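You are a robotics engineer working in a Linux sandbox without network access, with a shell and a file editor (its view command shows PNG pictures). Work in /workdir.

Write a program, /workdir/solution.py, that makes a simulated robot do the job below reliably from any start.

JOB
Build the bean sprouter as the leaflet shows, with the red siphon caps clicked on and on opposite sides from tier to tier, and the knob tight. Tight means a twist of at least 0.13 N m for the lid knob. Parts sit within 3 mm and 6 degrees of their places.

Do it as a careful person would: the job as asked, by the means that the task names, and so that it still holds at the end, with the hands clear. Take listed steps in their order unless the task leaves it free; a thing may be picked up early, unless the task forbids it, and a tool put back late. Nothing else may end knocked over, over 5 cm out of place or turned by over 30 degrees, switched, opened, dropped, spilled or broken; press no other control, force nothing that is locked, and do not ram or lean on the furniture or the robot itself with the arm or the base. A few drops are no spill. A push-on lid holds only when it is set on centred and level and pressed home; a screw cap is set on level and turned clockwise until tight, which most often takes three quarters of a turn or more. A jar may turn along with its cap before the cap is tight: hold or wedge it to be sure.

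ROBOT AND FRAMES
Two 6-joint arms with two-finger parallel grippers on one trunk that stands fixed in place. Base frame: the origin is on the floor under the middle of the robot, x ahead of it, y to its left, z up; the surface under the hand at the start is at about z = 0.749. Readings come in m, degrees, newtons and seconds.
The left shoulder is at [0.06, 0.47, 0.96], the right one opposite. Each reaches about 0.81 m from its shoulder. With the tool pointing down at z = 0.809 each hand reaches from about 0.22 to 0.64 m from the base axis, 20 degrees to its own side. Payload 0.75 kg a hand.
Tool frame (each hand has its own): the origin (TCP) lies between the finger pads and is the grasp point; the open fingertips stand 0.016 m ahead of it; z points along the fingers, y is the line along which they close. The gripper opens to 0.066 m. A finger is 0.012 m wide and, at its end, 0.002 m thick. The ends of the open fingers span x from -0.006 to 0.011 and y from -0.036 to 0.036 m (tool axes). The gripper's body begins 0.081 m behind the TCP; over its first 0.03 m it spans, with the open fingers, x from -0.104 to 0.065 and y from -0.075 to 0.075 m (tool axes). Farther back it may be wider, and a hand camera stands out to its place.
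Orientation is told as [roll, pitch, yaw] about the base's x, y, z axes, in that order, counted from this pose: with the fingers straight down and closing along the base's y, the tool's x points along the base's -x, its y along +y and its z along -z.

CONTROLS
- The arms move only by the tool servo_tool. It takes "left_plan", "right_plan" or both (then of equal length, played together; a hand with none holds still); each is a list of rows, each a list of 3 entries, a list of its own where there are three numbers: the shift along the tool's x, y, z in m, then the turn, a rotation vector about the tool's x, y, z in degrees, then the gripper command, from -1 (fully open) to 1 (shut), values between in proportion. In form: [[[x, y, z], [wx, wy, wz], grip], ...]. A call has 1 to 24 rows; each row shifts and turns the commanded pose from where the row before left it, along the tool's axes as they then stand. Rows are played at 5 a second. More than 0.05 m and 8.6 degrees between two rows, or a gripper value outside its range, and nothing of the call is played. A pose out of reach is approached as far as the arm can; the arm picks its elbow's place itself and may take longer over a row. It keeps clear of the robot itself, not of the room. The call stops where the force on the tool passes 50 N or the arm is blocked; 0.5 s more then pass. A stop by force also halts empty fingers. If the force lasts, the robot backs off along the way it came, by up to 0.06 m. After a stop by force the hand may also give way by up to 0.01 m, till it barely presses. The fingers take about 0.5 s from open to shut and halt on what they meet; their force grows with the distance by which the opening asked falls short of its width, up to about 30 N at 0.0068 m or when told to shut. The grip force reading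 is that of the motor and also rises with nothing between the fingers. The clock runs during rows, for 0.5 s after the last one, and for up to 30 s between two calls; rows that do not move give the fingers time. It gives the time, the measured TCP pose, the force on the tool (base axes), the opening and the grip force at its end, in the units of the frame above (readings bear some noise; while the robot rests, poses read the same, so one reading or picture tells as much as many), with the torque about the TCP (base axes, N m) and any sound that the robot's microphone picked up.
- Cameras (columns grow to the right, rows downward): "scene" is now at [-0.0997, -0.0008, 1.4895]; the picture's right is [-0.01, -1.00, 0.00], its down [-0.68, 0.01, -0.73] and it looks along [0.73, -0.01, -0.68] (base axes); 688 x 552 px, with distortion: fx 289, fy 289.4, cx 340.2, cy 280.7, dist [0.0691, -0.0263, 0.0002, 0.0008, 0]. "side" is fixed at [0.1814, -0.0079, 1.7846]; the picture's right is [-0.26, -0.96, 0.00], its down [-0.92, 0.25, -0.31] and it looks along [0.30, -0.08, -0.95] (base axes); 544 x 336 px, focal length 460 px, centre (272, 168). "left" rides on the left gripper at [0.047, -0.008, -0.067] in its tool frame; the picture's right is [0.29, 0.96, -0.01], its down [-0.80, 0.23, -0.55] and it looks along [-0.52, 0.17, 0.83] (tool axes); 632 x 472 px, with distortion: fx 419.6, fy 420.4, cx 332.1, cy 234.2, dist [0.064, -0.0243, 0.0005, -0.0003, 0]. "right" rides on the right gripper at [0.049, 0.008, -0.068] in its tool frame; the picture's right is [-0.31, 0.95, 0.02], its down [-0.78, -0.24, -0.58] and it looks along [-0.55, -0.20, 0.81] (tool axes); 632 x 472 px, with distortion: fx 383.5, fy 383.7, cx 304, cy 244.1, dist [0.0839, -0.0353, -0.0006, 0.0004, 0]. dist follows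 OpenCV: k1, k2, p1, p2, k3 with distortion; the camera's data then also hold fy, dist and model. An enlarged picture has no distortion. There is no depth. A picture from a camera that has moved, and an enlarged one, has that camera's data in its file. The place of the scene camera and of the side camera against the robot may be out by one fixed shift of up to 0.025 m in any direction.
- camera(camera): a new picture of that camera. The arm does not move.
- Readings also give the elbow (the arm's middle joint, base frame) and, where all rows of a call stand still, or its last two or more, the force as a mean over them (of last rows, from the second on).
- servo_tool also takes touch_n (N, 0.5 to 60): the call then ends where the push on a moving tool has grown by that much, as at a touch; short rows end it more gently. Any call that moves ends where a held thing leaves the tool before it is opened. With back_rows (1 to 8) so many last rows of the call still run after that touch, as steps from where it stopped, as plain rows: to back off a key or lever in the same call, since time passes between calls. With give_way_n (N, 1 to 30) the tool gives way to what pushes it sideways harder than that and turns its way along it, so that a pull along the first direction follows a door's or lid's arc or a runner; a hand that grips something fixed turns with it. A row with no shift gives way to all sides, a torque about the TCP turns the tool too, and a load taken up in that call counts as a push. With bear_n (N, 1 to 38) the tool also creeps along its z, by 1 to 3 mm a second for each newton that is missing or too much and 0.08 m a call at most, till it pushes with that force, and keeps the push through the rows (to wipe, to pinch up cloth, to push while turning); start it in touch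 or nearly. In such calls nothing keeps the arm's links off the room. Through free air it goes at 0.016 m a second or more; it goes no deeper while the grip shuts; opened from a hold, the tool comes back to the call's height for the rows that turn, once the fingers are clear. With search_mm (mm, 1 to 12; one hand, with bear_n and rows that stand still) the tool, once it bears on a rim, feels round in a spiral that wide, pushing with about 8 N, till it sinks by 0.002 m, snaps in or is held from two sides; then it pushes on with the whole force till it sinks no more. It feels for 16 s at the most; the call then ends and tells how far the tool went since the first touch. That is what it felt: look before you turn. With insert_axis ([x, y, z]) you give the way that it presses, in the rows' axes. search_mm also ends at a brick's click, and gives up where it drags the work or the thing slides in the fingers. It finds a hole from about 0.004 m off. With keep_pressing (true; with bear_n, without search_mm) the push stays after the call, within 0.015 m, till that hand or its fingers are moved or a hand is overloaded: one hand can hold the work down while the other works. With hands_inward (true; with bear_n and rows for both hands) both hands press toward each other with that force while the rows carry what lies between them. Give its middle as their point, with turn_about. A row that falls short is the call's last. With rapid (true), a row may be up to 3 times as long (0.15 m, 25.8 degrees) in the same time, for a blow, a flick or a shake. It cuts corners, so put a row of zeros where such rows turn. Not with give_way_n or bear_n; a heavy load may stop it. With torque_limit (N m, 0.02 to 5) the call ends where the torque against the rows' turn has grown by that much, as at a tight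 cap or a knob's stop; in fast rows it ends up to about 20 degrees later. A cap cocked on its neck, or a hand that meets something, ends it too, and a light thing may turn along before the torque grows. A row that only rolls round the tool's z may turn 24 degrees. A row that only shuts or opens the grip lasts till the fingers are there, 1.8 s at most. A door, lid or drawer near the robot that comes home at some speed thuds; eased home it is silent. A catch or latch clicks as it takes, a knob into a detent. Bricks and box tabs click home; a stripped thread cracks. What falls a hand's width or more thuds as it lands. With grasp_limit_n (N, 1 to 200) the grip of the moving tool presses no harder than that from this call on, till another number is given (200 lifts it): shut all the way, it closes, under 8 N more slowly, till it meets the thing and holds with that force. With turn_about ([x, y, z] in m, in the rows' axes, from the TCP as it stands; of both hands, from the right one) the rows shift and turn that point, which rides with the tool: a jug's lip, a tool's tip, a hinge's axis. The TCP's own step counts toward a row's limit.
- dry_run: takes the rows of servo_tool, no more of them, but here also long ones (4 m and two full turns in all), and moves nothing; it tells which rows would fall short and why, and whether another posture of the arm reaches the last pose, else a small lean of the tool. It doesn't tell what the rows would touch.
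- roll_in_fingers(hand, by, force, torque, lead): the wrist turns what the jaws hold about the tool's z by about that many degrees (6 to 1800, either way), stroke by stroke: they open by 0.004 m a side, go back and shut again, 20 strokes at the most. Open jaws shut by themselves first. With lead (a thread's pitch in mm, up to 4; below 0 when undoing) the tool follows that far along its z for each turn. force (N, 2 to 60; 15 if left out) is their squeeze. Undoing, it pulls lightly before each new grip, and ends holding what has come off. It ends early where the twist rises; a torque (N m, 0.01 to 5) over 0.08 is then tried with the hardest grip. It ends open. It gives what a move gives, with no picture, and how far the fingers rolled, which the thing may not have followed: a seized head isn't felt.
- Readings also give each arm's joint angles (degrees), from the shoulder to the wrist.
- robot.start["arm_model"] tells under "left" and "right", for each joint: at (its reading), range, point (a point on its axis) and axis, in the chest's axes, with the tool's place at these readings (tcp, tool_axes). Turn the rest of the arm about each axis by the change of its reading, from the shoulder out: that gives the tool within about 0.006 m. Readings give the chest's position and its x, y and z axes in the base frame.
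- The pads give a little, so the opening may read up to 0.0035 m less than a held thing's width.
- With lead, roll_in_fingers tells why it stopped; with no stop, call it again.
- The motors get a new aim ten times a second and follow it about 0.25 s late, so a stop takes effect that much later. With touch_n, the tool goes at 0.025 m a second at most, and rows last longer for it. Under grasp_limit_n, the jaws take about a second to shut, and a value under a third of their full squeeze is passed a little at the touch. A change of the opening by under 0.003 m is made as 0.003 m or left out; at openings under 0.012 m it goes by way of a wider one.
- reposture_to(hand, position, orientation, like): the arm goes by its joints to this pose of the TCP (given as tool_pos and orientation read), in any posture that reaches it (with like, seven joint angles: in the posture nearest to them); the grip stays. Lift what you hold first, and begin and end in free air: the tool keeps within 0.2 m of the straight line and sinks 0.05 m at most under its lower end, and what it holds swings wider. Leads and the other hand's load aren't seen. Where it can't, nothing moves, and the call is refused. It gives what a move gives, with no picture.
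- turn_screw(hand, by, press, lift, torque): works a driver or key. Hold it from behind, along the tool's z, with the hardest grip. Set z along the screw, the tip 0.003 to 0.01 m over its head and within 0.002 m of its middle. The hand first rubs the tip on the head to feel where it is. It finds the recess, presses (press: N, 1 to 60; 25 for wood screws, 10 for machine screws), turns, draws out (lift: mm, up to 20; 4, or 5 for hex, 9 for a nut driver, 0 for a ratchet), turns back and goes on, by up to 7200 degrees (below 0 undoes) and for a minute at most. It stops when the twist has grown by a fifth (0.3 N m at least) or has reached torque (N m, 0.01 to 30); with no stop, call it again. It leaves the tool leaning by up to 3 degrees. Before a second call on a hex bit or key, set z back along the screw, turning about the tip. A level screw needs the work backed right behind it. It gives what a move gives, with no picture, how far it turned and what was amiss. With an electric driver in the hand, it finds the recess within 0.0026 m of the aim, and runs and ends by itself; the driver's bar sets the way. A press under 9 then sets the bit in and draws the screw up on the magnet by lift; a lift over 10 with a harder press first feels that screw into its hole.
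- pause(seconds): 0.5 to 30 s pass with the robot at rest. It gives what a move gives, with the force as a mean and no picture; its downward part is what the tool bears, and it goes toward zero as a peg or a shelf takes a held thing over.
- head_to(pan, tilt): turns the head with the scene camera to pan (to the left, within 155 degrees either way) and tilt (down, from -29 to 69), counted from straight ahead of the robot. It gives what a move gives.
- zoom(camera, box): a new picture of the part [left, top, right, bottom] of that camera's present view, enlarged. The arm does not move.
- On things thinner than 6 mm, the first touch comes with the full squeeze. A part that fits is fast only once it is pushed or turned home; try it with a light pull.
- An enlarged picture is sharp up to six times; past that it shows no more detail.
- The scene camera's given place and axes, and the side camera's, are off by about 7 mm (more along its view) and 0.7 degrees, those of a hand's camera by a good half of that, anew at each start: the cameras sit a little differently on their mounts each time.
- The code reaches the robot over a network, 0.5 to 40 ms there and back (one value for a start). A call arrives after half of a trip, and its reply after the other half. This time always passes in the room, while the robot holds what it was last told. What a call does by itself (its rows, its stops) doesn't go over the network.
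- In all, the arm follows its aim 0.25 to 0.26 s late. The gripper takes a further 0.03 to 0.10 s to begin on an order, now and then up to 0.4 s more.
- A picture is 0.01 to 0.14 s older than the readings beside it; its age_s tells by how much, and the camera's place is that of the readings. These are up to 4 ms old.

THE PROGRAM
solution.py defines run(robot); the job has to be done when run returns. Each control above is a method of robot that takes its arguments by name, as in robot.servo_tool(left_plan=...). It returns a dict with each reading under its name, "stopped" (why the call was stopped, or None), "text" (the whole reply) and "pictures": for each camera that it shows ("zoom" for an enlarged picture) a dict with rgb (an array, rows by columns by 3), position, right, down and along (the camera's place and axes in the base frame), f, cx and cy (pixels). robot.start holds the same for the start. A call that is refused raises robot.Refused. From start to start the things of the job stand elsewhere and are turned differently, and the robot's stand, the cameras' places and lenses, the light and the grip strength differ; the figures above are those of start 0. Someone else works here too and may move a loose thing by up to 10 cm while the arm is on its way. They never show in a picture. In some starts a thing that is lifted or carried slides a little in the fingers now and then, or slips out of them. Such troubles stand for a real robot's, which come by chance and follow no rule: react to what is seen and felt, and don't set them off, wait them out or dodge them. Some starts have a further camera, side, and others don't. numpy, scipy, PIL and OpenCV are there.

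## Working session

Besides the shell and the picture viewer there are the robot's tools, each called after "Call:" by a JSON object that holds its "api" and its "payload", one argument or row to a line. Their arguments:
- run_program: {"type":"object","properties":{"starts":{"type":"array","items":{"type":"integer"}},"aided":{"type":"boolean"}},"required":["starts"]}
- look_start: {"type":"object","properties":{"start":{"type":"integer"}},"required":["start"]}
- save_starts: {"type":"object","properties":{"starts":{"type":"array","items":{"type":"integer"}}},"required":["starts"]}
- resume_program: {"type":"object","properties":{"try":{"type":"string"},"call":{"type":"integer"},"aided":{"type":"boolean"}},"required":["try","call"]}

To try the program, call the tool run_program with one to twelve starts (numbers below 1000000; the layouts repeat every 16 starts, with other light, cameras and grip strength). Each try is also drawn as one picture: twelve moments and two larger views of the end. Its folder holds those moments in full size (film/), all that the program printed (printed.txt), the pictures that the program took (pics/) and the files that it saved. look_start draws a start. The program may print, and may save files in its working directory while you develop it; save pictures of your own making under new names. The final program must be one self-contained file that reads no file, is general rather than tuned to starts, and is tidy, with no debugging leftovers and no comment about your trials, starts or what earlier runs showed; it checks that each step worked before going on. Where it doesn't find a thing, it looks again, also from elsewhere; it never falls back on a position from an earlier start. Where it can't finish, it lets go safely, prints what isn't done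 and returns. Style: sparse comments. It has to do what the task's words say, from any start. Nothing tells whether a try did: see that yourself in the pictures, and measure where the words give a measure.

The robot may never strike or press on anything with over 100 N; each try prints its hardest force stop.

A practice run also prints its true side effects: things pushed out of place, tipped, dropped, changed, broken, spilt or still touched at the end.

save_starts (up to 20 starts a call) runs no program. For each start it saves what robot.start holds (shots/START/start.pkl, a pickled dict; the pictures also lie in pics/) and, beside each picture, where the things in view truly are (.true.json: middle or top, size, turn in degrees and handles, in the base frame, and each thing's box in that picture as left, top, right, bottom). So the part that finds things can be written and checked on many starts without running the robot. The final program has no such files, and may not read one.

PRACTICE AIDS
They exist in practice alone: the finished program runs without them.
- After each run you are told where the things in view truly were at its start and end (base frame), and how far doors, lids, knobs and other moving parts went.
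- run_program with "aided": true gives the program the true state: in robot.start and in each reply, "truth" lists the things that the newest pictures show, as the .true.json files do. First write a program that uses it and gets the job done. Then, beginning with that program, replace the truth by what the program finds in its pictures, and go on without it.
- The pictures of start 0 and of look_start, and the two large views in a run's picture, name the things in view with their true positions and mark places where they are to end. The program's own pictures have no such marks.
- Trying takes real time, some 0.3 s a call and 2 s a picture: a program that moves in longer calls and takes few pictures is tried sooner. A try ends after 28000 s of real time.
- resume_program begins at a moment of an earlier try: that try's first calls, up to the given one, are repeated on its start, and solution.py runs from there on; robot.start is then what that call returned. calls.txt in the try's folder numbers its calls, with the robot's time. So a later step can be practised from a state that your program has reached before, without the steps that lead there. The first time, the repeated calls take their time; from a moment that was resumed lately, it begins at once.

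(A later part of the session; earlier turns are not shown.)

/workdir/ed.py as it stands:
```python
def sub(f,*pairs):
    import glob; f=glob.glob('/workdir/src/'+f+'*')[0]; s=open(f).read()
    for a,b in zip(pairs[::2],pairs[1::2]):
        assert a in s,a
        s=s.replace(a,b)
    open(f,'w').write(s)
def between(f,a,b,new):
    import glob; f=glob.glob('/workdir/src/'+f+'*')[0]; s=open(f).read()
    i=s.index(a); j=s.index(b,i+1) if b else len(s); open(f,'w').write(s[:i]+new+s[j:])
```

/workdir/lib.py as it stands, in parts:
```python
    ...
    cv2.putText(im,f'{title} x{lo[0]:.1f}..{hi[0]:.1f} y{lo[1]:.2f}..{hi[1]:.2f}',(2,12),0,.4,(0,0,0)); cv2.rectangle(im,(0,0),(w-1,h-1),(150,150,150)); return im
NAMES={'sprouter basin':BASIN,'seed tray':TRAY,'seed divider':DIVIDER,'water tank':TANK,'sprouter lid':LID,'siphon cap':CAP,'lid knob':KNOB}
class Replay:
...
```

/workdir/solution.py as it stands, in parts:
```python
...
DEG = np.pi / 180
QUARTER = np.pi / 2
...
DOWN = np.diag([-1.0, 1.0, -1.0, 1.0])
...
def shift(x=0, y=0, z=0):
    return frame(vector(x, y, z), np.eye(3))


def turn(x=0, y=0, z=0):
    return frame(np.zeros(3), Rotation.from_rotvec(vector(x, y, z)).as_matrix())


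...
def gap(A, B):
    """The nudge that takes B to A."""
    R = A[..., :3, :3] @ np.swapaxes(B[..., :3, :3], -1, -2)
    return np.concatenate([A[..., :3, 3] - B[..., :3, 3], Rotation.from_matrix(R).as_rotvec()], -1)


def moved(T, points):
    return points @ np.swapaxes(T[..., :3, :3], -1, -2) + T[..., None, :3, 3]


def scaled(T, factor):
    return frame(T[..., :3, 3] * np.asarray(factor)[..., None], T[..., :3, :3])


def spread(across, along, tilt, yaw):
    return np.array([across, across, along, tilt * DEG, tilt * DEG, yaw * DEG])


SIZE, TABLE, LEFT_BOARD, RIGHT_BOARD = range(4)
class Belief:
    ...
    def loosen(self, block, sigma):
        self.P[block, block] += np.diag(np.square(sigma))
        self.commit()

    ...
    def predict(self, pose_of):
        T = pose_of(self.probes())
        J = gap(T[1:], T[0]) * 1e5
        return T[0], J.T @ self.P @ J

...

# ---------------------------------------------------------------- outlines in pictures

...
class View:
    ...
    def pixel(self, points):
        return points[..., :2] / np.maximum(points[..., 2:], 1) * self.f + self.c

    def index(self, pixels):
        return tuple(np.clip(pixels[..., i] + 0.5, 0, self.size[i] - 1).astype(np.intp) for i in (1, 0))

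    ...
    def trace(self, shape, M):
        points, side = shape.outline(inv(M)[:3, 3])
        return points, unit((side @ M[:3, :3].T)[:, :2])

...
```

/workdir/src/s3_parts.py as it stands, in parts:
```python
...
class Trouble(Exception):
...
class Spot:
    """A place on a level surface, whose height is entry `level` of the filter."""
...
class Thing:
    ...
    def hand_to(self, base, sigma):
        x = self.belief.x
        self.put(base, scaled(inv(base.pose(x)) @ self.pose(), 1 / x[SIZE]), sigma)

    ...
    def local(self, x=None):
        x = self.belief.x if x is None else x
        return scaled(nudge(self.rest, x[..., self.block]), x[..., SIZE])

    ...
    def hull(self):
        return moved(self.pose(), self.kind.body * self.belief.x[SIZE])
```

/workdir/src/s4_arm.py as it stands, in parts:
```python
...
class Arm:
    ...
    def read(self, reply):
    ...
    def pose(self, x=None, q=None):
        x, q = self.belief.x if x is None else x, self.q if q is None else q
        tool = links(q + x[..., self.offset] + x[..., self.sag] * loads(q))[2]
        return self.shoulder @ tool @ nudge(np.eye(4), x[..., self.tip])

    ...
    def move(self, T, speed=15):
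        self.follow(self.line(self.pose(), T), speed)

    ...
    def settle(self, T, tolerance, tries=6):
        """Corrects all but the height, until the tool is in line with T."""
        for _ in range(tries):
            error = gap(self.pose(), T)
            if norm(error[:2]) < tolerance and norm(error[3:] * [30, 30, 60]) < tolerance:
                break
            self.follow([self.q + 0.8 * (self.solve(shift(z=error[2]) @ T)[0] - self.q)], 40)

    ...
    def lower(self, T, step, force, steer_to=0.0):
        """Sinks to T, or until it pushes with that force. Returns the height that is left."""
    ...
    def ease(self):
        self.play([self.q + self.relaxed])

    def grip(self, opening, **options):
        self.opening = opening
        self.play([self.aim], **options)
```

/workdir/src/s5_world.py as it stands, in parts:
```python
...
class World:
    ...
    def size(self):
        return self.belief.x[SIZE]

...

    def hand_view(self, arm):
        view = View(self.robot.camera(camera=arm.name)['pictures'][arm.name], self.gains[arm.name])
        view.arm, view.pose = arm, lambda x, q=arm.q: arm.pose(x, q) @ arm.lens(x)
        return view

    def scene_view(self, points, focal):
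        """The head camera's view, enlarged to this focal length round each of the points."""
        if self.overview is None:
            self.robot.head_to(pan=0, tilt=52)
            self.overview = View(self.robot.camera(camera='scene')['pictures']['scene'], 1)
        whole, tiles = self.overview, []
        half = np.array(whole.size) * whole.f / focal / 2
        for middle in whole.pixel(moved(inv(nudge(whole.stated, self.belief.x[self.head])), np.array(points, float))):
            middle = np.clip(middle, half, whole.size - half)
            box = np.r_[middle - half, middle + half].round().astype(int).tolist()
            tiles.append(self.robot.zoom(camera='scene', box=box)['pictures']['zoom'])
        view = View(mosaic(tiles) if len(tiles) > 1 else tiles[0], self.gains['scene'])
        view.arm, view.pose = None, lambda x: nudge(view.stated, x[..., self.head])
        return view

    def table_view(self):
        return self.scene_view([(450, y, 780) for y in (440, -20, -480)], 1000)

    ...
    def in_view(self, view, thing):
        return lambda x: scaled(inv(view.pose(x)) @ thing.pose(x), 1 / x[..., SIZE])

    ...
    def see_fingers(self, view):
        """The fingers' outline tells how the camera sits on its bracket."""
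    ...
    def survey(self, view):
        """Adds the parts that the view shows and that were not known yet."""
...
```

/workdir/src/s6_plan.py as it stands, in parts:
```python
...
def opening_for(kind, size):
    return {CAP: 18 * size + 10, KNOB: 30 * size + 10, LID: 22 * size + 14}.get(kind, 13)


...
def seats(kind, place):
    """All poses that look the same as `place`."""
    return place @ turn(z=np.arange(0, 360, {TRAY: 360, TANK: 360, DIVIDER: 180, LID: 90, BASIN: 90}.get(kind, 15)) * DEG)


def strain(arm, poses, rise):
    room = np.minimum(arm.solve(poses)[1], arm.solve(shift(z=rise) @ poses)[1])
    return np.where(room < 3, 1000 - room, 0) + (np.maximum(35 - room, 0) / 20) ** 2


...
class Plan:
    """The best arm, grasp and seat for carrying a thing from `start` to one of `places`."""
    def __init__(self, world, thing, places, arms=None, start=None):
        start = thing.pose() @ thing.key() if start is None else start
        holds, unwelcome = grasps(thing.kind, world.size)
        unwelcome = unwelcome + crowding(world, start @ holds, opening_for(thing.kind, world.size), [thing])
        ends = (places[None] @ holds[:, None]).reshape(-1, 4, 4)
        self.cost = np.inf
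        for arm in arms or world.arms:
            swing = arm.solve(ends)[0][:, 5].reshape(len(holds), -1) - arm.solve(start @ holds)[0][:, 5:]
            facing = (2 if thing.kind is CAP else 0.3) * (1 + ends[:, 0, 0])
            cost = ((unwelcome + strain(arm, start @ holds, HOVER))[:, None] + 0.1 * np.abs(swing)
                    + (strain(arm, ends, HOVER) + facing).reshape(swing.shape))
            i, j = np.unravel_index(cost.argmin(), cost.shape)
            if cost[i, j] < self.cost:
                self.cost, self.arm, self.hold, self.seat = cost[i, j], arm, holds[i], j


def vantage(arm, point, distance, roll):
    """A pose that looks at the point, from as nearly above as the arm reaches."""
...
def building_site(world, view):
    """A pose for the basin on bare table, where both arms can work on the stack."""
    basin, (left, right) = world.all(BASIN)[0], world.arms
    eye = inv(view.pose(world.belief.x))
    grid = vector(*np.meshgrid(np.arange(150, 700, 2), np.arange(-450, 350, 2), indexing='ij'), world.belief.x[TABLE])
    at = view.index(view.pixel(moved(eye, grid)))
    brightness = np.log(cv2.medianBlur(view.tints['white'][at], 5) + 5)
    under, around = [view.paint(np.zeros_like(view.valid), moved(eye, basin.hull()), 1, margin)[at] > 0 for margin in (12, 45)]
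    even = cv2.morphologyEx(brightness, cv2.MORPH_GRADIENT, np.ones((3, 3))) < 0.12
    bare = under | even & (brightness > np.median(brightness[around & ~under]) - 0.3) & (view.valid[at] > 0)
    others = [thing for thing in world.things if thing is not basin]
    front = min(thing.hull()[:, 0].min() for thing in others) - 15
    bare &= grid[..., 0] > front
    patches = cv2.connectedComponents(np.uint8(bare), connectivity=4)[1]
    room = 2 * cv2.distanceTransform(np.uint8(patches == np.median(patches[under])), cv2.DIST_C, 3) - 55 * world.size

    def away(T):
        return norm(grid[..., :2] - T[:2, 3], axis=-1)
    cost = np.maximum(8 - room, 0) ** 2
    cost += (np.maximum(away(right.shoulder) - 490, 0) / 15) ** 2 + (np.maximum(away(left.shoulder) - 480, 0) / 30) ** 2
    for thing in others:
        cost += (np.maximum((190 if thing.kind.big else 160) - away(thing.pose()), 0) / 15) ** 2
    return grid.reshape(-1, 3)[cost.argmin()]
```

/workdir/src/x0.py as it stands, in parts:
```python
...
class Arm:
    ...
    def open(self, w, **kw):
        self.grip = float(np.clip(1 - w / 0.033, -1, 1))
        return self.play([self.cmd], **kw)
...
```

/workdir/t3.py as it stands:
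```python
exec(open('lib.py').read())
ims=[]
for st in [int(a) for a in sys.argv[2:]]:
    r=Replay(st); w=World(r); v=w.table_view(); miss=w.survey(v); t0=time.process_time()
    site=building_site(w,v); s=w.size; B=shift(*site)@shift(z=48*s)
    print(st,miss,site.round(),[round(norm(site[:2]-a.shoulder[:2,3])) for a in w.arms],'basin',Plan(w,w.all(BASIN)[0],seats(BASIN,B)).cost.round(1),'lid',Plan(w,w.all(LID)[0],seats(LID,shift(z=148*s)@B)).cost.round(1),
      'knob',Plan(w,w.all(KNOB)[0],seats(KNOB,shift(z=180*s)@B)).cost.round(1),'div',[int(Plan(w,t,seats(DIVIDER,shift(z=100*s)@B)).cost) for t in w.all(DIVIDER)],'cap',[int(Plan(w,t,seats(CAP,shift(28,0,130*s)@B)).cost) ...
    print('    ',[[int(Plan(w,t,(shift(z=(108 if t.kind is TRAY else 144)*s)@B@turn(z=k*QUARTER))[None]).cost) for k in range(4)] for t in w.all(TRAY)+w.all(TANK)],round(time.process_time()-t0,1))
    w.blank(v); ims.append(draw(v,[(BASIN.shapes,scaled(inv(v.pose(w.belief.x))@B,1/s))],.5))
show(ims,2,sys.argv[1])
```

View /workdir/pics/m.png

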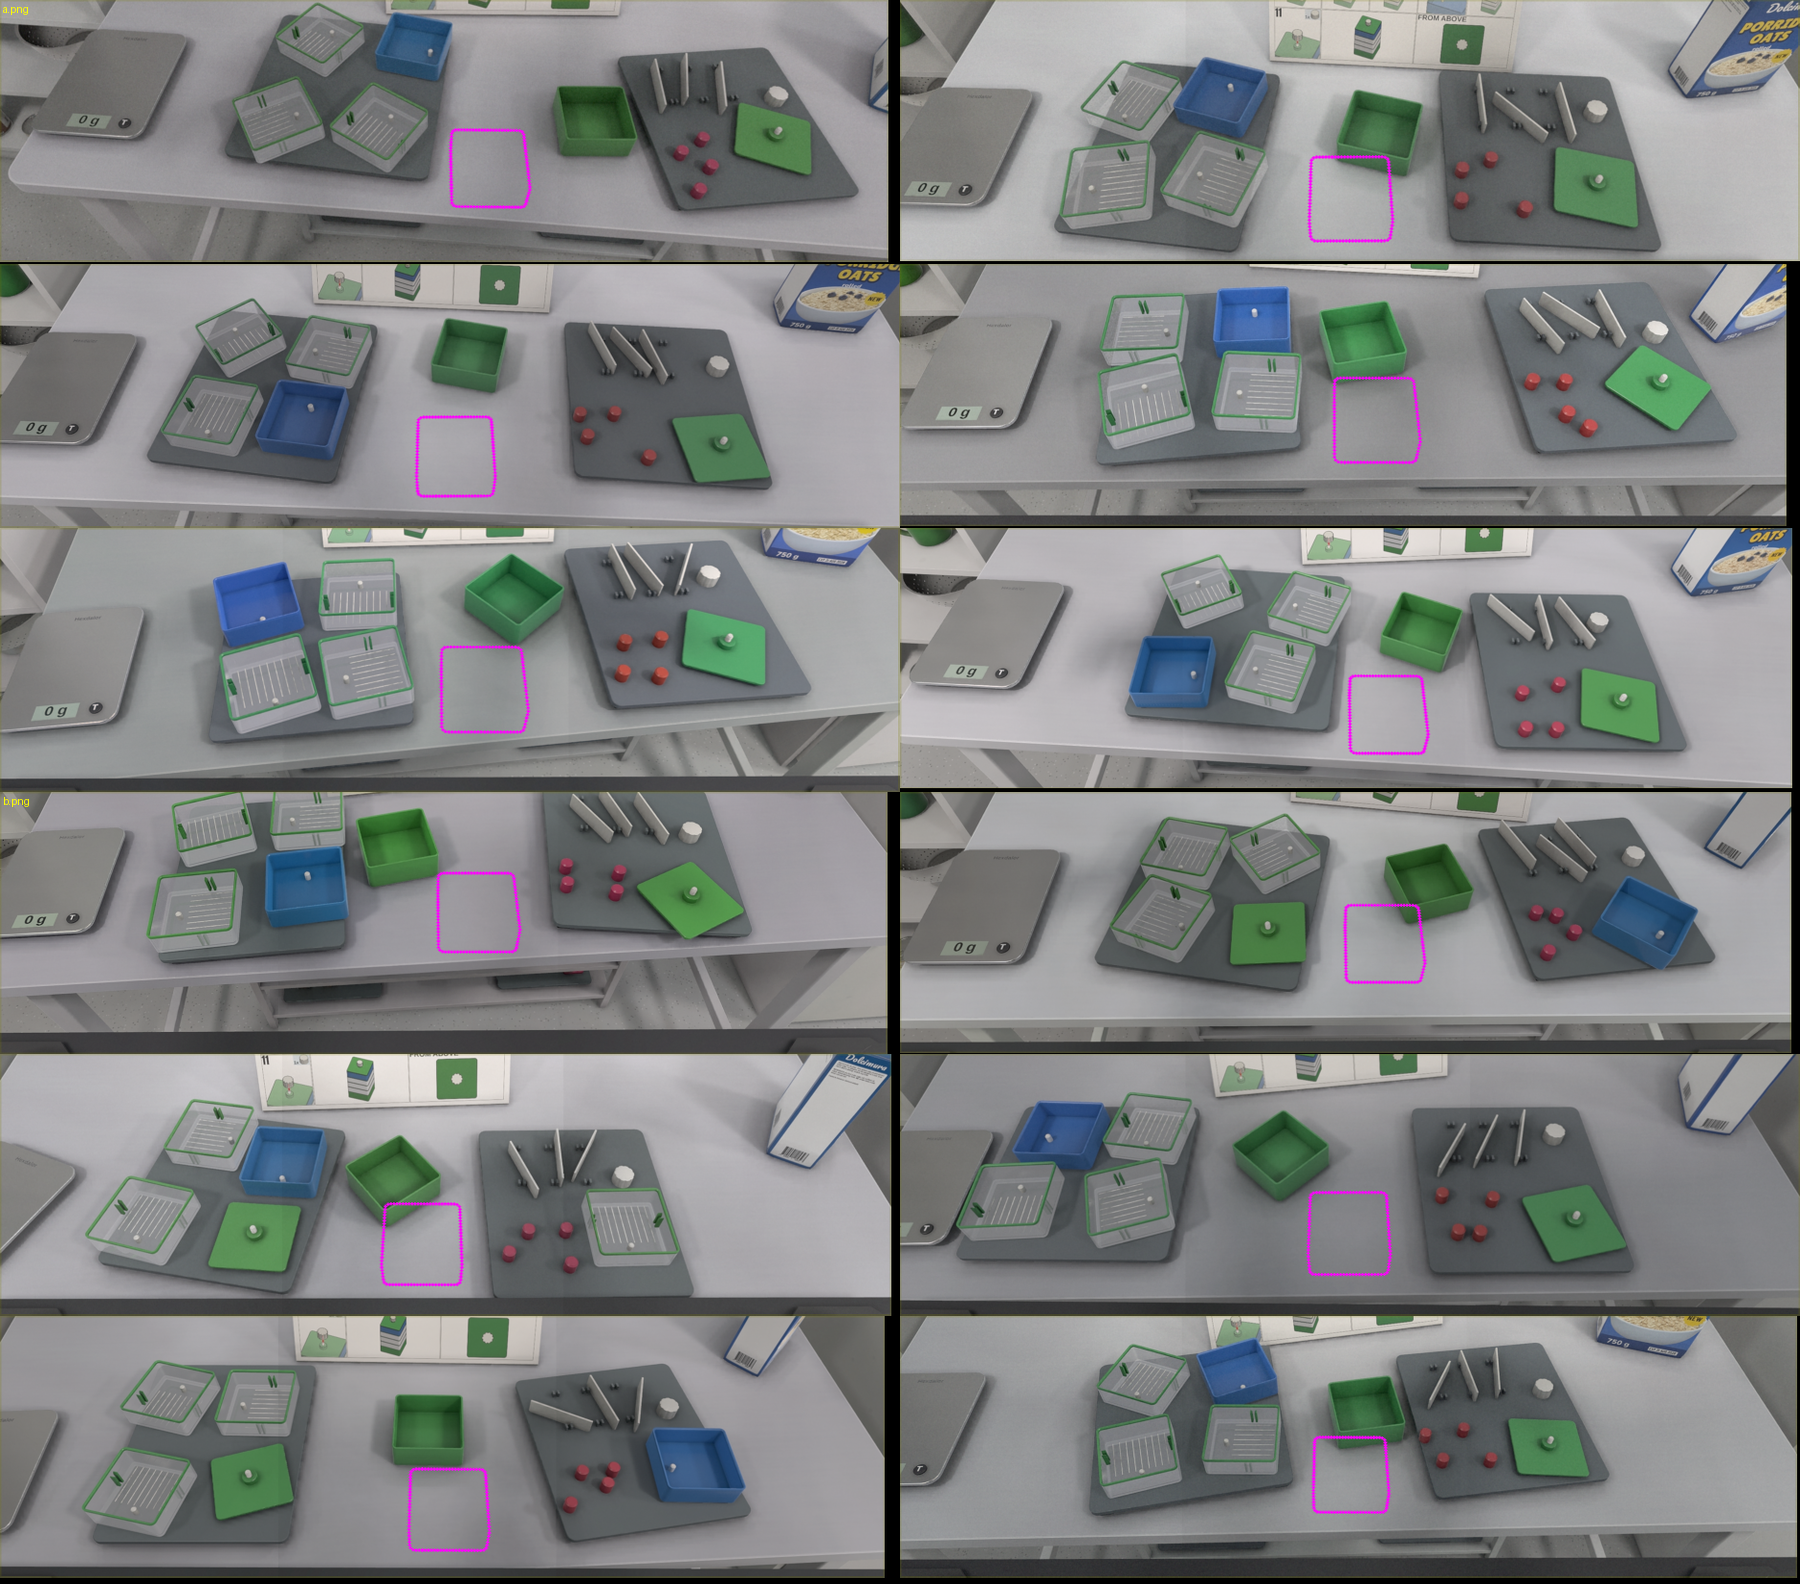

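```bash
cd /workdir && python3 - <<'E'
exec(open('ed.py').read())
sub('s6',"(np.maximum(away(right.shoulder) - 490, 0) / 15) ** 2","(np.maximum(away(right.shoulder) - 495, 0) / 8) ** 2","strain(arm, ends, HOVER) + facing","strain(arm, ends, 20 if thing.kind is KNOB else HOVER) + facing")
E
cat > src/s7_job.py <<'E'


# ---------------------------------------------------------------- the job

class Job:
    def __init__(self, robot):
        self.world = World(robot)
        self.belief = self.world.belief
        self.stack, self.done = [], []

    def travel(self, arm, T):
        top = max((thing.hull()[:, 2].max() for thing in self.world.things if thing is not arm.held), default=820)
        arm.travel(T, top + (95 if arm.held else 65))

    def park(self, arm):
        home = shift(270, 520 * arm.side, 1050) @ DOWN
        if norm(gap(arm.pose(), home)[:3]) > 80:
            self.travel(arm, home)

    def engage(self, arm, T):
        for other in self.world.arms:
            if other is not arm:
                self.park(other)
        self.travel(arm, T)

    def calibrate(self, arm):
        world, basin = self.world, self.world.all(BASIN)[0]
        own = [thing for thing in world.things if arm.side * (thing.pose()[1, 3] - basin.pose()[1, 3]) > 0]
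        targets = [thing.pose()[:3, 3] for thing in own if thing.kind.big]
        for kind in (CAP, DIVIDER):
            if world.all(kind)[0] in own:
                targets.append(np.mean([thing.pose()[:3, 3] for thing in world.all(kind)], 0))
        targets += [basin.pose()[:3, 3]]
        for k, target in enumerate(targets):
            self.engage(arm, vantage(arm, target, (150, 100, 120)[k % 3], (0, 70, -70, 20, -50)[k % 5]))
            view = world.hand_view(arm)
            if k in (0, len(targets) - 1):
                world.see_fingers(view)
            for thing in sorted(world.things, key=lambda thing: norm(thing.pose()[:3, 3] - target))[:7]:
                world.see(view, thing, 0.4 if thing.kind.big else 0.8, 0.8)

    def fetch(self, thing, places):
        world, kind = self.world, thing.kind
        plan = Plan(world, thing, places)
        arm = plan.arm
        arm.opening = 66
        self.engage(arm, shift(z=HOVER + 10) @ thing.pose() @ thing.key() @ plan.hold)
        thing.loosen(spread(1, 0.3, 0.2, 1))
        if not world.see(world.hand_view(arm), thing):
            raise Trouble(f'the {kind.name} is not where it was')
        T = thing.pose() @ thing.key() @ plan.hold
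        arm.opening = opening_for(kind, world.size)
        arm.lower(shift(z=24) @ T, 10, 9)
        arm.settle(T, 1)
        left = arm.lower(T, 7, 9)
        arm.grip(0)
        note('gripped', kind.name, left, arm.width, gap(arm.pose(), T))
        thing.rest = thing.rest @ thing.key()
        thing.votes = np.roll(thing.votes, -thing.votes.argmax())
        thing.hand_to(arm, spread(1.2, 1, 2.5, 2))
        arm.held = thing
        arm.move(shift(z=50) @ arm.pose())
        if not world.see(world.hand_view(arm), thing, 0.1):
            note('not seen in hand')
        return plan

    def sight(self, arm, base):
        world = self.world
        self.stack[0].loosen(spread(0.8, 0.3, 0.05, 0.5))
        arm.held.loosen(spread(0.3, 0.3, 0.5, 0.3))
        for view in (world.hand_view(arm), world.scene_view([base.pose()[:3, 3]], 1600)):
            world.see(view, base, 0.15)
            world.see(view, arm.held, 0.1)

    def release(self, arm, base, rest, sigma):
        thing = arm.held
        arm.ease()
        arm.grip(opening_for(thing.kind, self.world.size) + 3)
        arm.held = None
        thing.put(base, rest, sigma)
        arm.move(shift(z=70) @ arm.pose())

    def set_basin(self, site):
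        basin = self.world.all(BASIN)[0]
        base = Spot(TABLE, *site[:2])
        rests = seats(BASIN, shift(z=BASIN.height))
        plan = self.fetch(basin, base.pose(self.belief.x) @ scaled(rests, self.world.size))
        arm, rest = plan.arm, rests[plan.seat]
        T = base.pose(self.belief.x) @ scaled(rest, self.world.size) @ inv(basin.local())
        self.engage(arm, shift(z=HOVER) @ T)
        arm.lower(shift(z=8) @ T, 10, 8)
        note('basin', arm.lower(shift(z=-6) @ T, 3, 6, 6))
        self.release(arm, base, rest, spread(2, 0.1, 0.05, 2))
        self.world.see(self.world.hand_view(arm), basin)
        self.stack.append(basin)

    def fit(self, thing, base, rest):
        world, kind = self.world, thing.kind
        rests = seats(kind, rest)
        plan = self.fetch(thing, base.pose() @ scaled(rests, world.size))
        arm, rest = plan.arm, rests[plan.seat]

        def target(height=0):
            return shift(z=height) @ base.pose() @ scaled(rest, world.size) @ inv(thing.local())
        entry, force = {DIVIDER: (34, 8), CAP: (11, 32), KNOB: (10, 6)}.get(kind, (6, 8))
        entry *= world.size
        self.engage(arm, target(entry + 35))
        self.sight(arm, base)
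        arm.lower(target(entry + 7), 8, 8)
        arm.settle(target(), 0.8)
        self.sight(arm, base)
        arm.lower(target(entry + 2), 2.5, 8)
        arm.settle(target(), 0.4)
        left = arm.lower(target(-5), 2, force, 5 + (20 if kind is DIVIDER else entry - 3)) - 5
        note('placed', kind.name, left, gap(arm.pose(), target()))
        self.sight(arm, base)
        note('  seen', gap(arm.pose(), target()))
        if kind is KNOB:
            self.screw(arm, base)
        self.release(arm, base, rest, spread(1, 3, 1.5, 1.5))
        for view in (world.hand_view(arm), world.scene_view([base.pose()[:3, 3]], 1600)):
            if not kind.big:
                world.see(view, base)
            world.see(view, thing)
        note('  after', self.belief.x[thing.block] / spread(1, 1, 1, 1))
        if kind.big:
            self.stack.append(thing)

    def screw(self, arm, lid):
        for _ in range(2):
            r = self.world.robot.roll_in_fingers(hand=arm.name, by=720, torque=0.2, lead=1.5)
            arm.read(r)
            note(r['text'])
            self.world.scene_view([lid.pose()[:3, 3]], 1600)
        arm.aim, arm.relaxed = arm.q.copy(), np.zeros(6)

    def choose_order(self):
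        world, basin = self.world, self.stack[0]
        cost = {thing: [Plan(world, thing, shift(z=[140]) @ basin.pose() @ turn(z=k * QUARTER)).cost for k in range(4)]
                for thing in world.all(TRAY) + world.all(TANK)}
        orders = [(*trays, *world.all(TANK)) for trays in itertools.permutations(world.all(TRAY))]
        return min(itertools.product(orders, range(4)),
                   key=lambda choice: sum(cost[thing][(choice[1] + 2 * k) % 4] for k, thing in enumerate(choice[0])))

    def build(self):
        world = self.world
        for arm in world.arms:
            self.park(arm)
        view = world.table_view()
        missing = world.survey(view)
        if missing:
            raise Trouble(f'not found: {missing}')
        for arm in world.arms:
            self.calibrate(arm)
        self.set_basin(building_site(world, view))
        tiers, first = self.choose_order()
        dividers, caps = world.all(DIVIDER), world.all(CAP)
        for k, tier in enumerate(tiers):
            self.fit(tier, self.stack[-1], shift(z=TIER) @ turn(z=QUARTER * (2 if k else first)))
            if tier.kind is TRAY:
                self.fit(dividers.pop(), tier, shift(SLOT, 0, -8))
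            self.fit(caps.pop(), tier, shift(SPOUT[0], 0, -14))
        self.fit(world.all(LID)[0], self.stack[-1], shift(z=3))
        self.fit(world.all(KNOB)[0], self.stack[-1], shift(z=31))


def run(robot):
    job = Job(robot)
    try:
        job.build()
    except Trouble as trouble:
        print(trouble)
E
cat > src/d_log.py <<'E'


import pickle, traceback
np.set_printoptions(precision=2, suppress=True, linewidth=200)
_log = open('log.txt', 'w'); _D = dict(n=0, calls=0, t=0, view=None, items=[], truth={}); _P = []
_NAMES = {'sprouter basin': BASIN, 'seed tray': TRAY, 'seed divider': DIVIDER, 'water tank': TANK, 'sprouter lid': LID, 'siphon cap': CAP, 'lid knob': KNOB}
def note(*a):
    a = [round(float(x), 2) if isinstance(x, (float, np.floating)) else x for x in a]
    print(f"[{_D['calls']} {_D['t']:.0f}s]", *a, file=_log, flush=True)
class _Robot:
    def __init__(s, r): s.r = r; s.start = r.start; s.Refused = r.Refused
    def __getattr__(s, name):
        def call(**k):
            _D['calls'] += 1; r = getattr(s.r, name)(**k); _D['t'] = r.get('t', _D['t'])
            extra = {k: v for k, v in r.items() if not k.startswith(('left', 'right', 'chest', 'head')) and k not in ('text', 't', 'pictures', 'truth', 'taken') and v}
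            if extra: note('   EXTRA', str(extra)[:300])
            if r.get('pictures'): _D['truth'] = r.get('truth') or []; _D['pic'] = list(r['pictures'].values())[0]
            return r
        return call
def _flush():
    v = _D['view']
    if v is None: return
    im = np.uint8(np.clip((np.clip(v.rgb, 0, 255) / 255) ** .75 * 255, 0, 255))
    for shapes, M, col, clear in _D['items']:
        for s in shapes:
            for p in v.pixel(moved(M, v.trace(s, M)[0]))[::2]:
                if abs(p).max() < 5000 and clear[v.index(p)]: cv2.circle(im, tuple((p * 16).astype(int).tolist()), 16, col, -1, cv2.LINE_AA, 4)
    cv2.imwrite(f'v{v.n:04d}.jpg', im[..., ::-1], [1, 90]); _D['view'] = None; _D['items'] = []
def _wrap(cls, name):
    def deco(f):
        old = getattr(cls, name); setattr(cls, name, lambda self, *a, **k: f(old, self, *a, **k))
    return deco
def _newview(old, self, *a, **k):
    _flush(); v = old(self, *a, **k); v.n = _D['calls']; _D['view'] = v; v.pic = _D['pic']; return v
_wrap(World, 'hand_view')(_newview); _wrap(World, 'scene_view')(_newview)
@_wrap(World, 'match')
def _(old, self, view, thing, *a, **k):
    M0, S0 = self.belief.predict(self.in_view(view, thing)); m = old(self, view, thing, *a, **k)
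    if m.shown > .03 and view.size[0] < 900:
        note(f"   v{view.n} {view.arm.name if view.arm else 'scene'} {thing.kind.name}{' held' if thing.base in self.arms else ''} q{m.quality:.2f} s{m.shown:.2f} z{m.surprise:.1f}", gap(inv(M0) @ m.pose, np.eye(4)) / spread(1, 1, 1, 1))
        _P.append((view.n, thing.kind.name, thing.base in self.arms, M0, S0, m.pose, np.packbits(view.clear)))
    if view is _D['view'] and (m.quality > .75 or view.size[0] < 900): _D['items'].append((thing.kind.shapes, m.pose, (255, 0, 255) if m.quality > .6 else (255, 255, 0), view.clear))
    return m
@_wrap(Arm, 'lower')
def _(old, self, T, *a, **k):
    _D['trace'] = (T, []); r = old(self, T, *a, **k); note('   lower', ' '.join(_D.pop('trace')[1])); return r
@_wrap(Arm, 'settle')
def _(old, self, T, *a, **k):
    _D['trace'] = (T, []); r = old(self, T, *a, **k); tr = _D.pop('trace')[1]
    if tr: note('   settle', ' '.join(tr))
    return r
@_wrap(Arm, 'read')
def _(old, self, r):
    old(self, r)
    if 'trace' in _D:
        e = gap(self.pose(), _D['trace'][0]); _D['trace'][1].append(f'({e[0]:.1f},{e[1]:.1f},{e[2]:.1f}|{norm(e[3:]) / DEG:.1f}|{self.push:.0f}N)')
@_wrap(Job, 'fetch')
def _(old, self, thing, *a, **k):
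    note('FETCH', thing.kind.name, thing.pose()[:3, 3], 'size', round(self.world.size, 4)); p = old(self, thing, *a, **k)
    note('   plan', p.arm.name, p.cost, p.hold[:3, 3], 'lean', np.arccos(-p.hold[2, 2]) / DEG); return p
_run = run
def run(robot):
    try: _run(_Robot(robot))
    except Exception: note(traceback.format_exc()); raise
    finally: _flush(); pickle.dump(_P, open('matches.pkl', 'wb'))
E
cat > mk.sh <<'E'
#!/bin/bash
cd /workdir; cat src/s[0-9]_*.py > solution.py; for f in "$@"; do cat src/d_$f.py >> solution.py; done; python3 -c "compile(open('solution.py').read(),'s','exec')"; wc -l solution.py
E
chmod +x mk.sh; ./mk.sh log
```

```text
1146 solution.py
```

Call:
{"api": "run_program", "payload": {
  "starts": [18],
  "aided": true
}}

```text
start 18: the program ran to its end; ended at 250 s after 232 calls; force stops 0; side effects: sprout tray1 is still touched; sprout divider1 is still touched; picture: runs/012_start18/film.png
truly, at the start (base frame, m): sprouter basin middle [0.426, -0.062, 0.765], turned 164.0 degrees; seed tray middle [0.333, 0.175, 0.783], turned 70.0 degrees; seed divider middle [0.475, -0.224, 0.775], turned 86.0 degrees; seed tray middle [0.477, 0.322, 0.783], turned 158.0 degrees; seed divider middle [0.447, -0.279, 0.775], turned -52.0 degrees; seed tray middle [0.325, 0.323, 0.783], turned 98.0 degrees; seed divider middle [0.456, -0.353, 0.775], turned 89.0 degrees; water tank middle [0.485, 0.185, 0.783], turned -18.0 degrees; sprouter lid middle [0.326, -0.364, 0.778], turned 75.0 degrees; siphon cap middle [0.302, -0.17, 0.772], turned -86.0 degrees; siphon cap middle [0.288, -0.255, 0.772], turned -53.0 degrees; siphon cap middle [0.352, -0.178, 0.772], turned 95.0 degrees; siphon cap middle [0.37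, -0.222, 0.772], turned -52.0 degrees; lid knob middle [0.46, -0.402, 0.772], turned 78.0 degrees; fittings board middle [0.395, -0.3, 0.756], turned -94.0 degrees; seed tray board middle [0.409, 0.248, 0.751], turned -97.0 degrees
truly, at the end (base frame, m): sprouter basin middle [0.299, -0.024, 0.765], turned 178.0 degrees; seed tray middle [0.461, -0.298, 0.84], turned 127.0 degrees; seed divider middle [0.468, -0.308, 0.84], turned 127.0 degrees; seed tray middle [0.299, -0.022, 0.808], turned -93.0 degrees; seed divider middle [0.447, -0.28, 0.775], turned -52.0 degrees; seed tray middle [0.325, 0.323, 0.783], turned 98.0 degrees; seed divider middle [0.455, -0.354, 0.775], turned 89.0 degrees; water tank middle [0.485, 0.185, 0.783], turned -18.0 degrees; sprouter lid middle [0.326, -0.364, 0.778], turned 75.0 degrees; siphon cap middle [0.302, -0.17, 0.772], turned -86.0 degrees; siphon cap middle [0.287, -0.256, 0.772], turned -53.0 degrees; siphon cap middle [0.353, -0.178, 0.772], turned 94.0 degrees; siphon cap middle [0.444, -0.275, 0.836], turned 20.0 degrees; lid knob middle [0.46, -0.403, 0.772], turned 78.0 degrees; fittings board middle [0.394, -0.302, 0.756], turned -94.0 degrees; sprouter leaflet middle [0.68, -0.095, 0.874], turned -95.0 degrees
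truly, parts that move: kitchen scale tare button slides from 0 (shut) to 2 (open) mm: -0 at the start, -0 to -0 on the way, -0 at the end
the divider is not where it was
```

```bash
cd /workdir && ls && wc -l src/* && ls runs/012_start18 | head -50
```

```text
ed.py
f1.py
f2.py
g1.pkl
g1.py
g2.py
g3.pkl
g3.py
g4.py
g5.py
k1.py
k12.pkl
k2.py
k3.py
k4.py
k6.pkl
lib.py
look.py
mk.sh
mont.py
p1.py
p2.py
pics
runs
shots
solution.py
src
start0
t1.py
t2.py
t3.py
   65 src/d_log.py
   29 src/e1.py
   25 src/e2.py
   21 src/e3.py
    9 src/e4.py
   14 src/e5.py
   18 src/e6.py
  113 src/s1_maths.py
  231 src/s2_vision.py
   87 src/s3_parts.py
  188 src/s4_arm.py
  179 src/s5_world.py
  111 src/s6_plan.py
  172 src/s7_job.py
  130 src/v0.py
   81 src/x0.py
 1473 total
calls.txt
film
film.png
log.txt
matches.pkl
pics
printed.txt
solution.py
v0007.jpg
v0009.jpg
v0011.jpg
v0013.jpg
v0015.jpg
v0017.jpg
v0020.jpg
v0022.jpg
v0024.jpg
v0026.jpg
v0028.jpg
v0039.jpg
v0051.jpg
v0054.jpg
v0065.jpg
v0067.jpg
v0068.jpg
v0073.jpg
v0074.jpg
v0088.jpg
v0089.jpg
v0093.jpg
v0094.jpg
v0097.jpg
v0108.jpg
v0110.jpg
v0111.jpg
v0119.jpg
v0120.jpg
v0132.jpg
v0133.jpg
v0137.jpg
v0138.jpg
v0140.jpg
v0151.jpg
v0153.jpg
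v0154.jpg
v0159.jpg
v0160.jpg
v0182.jpg
v0183.jpg
v0187.jpg
```

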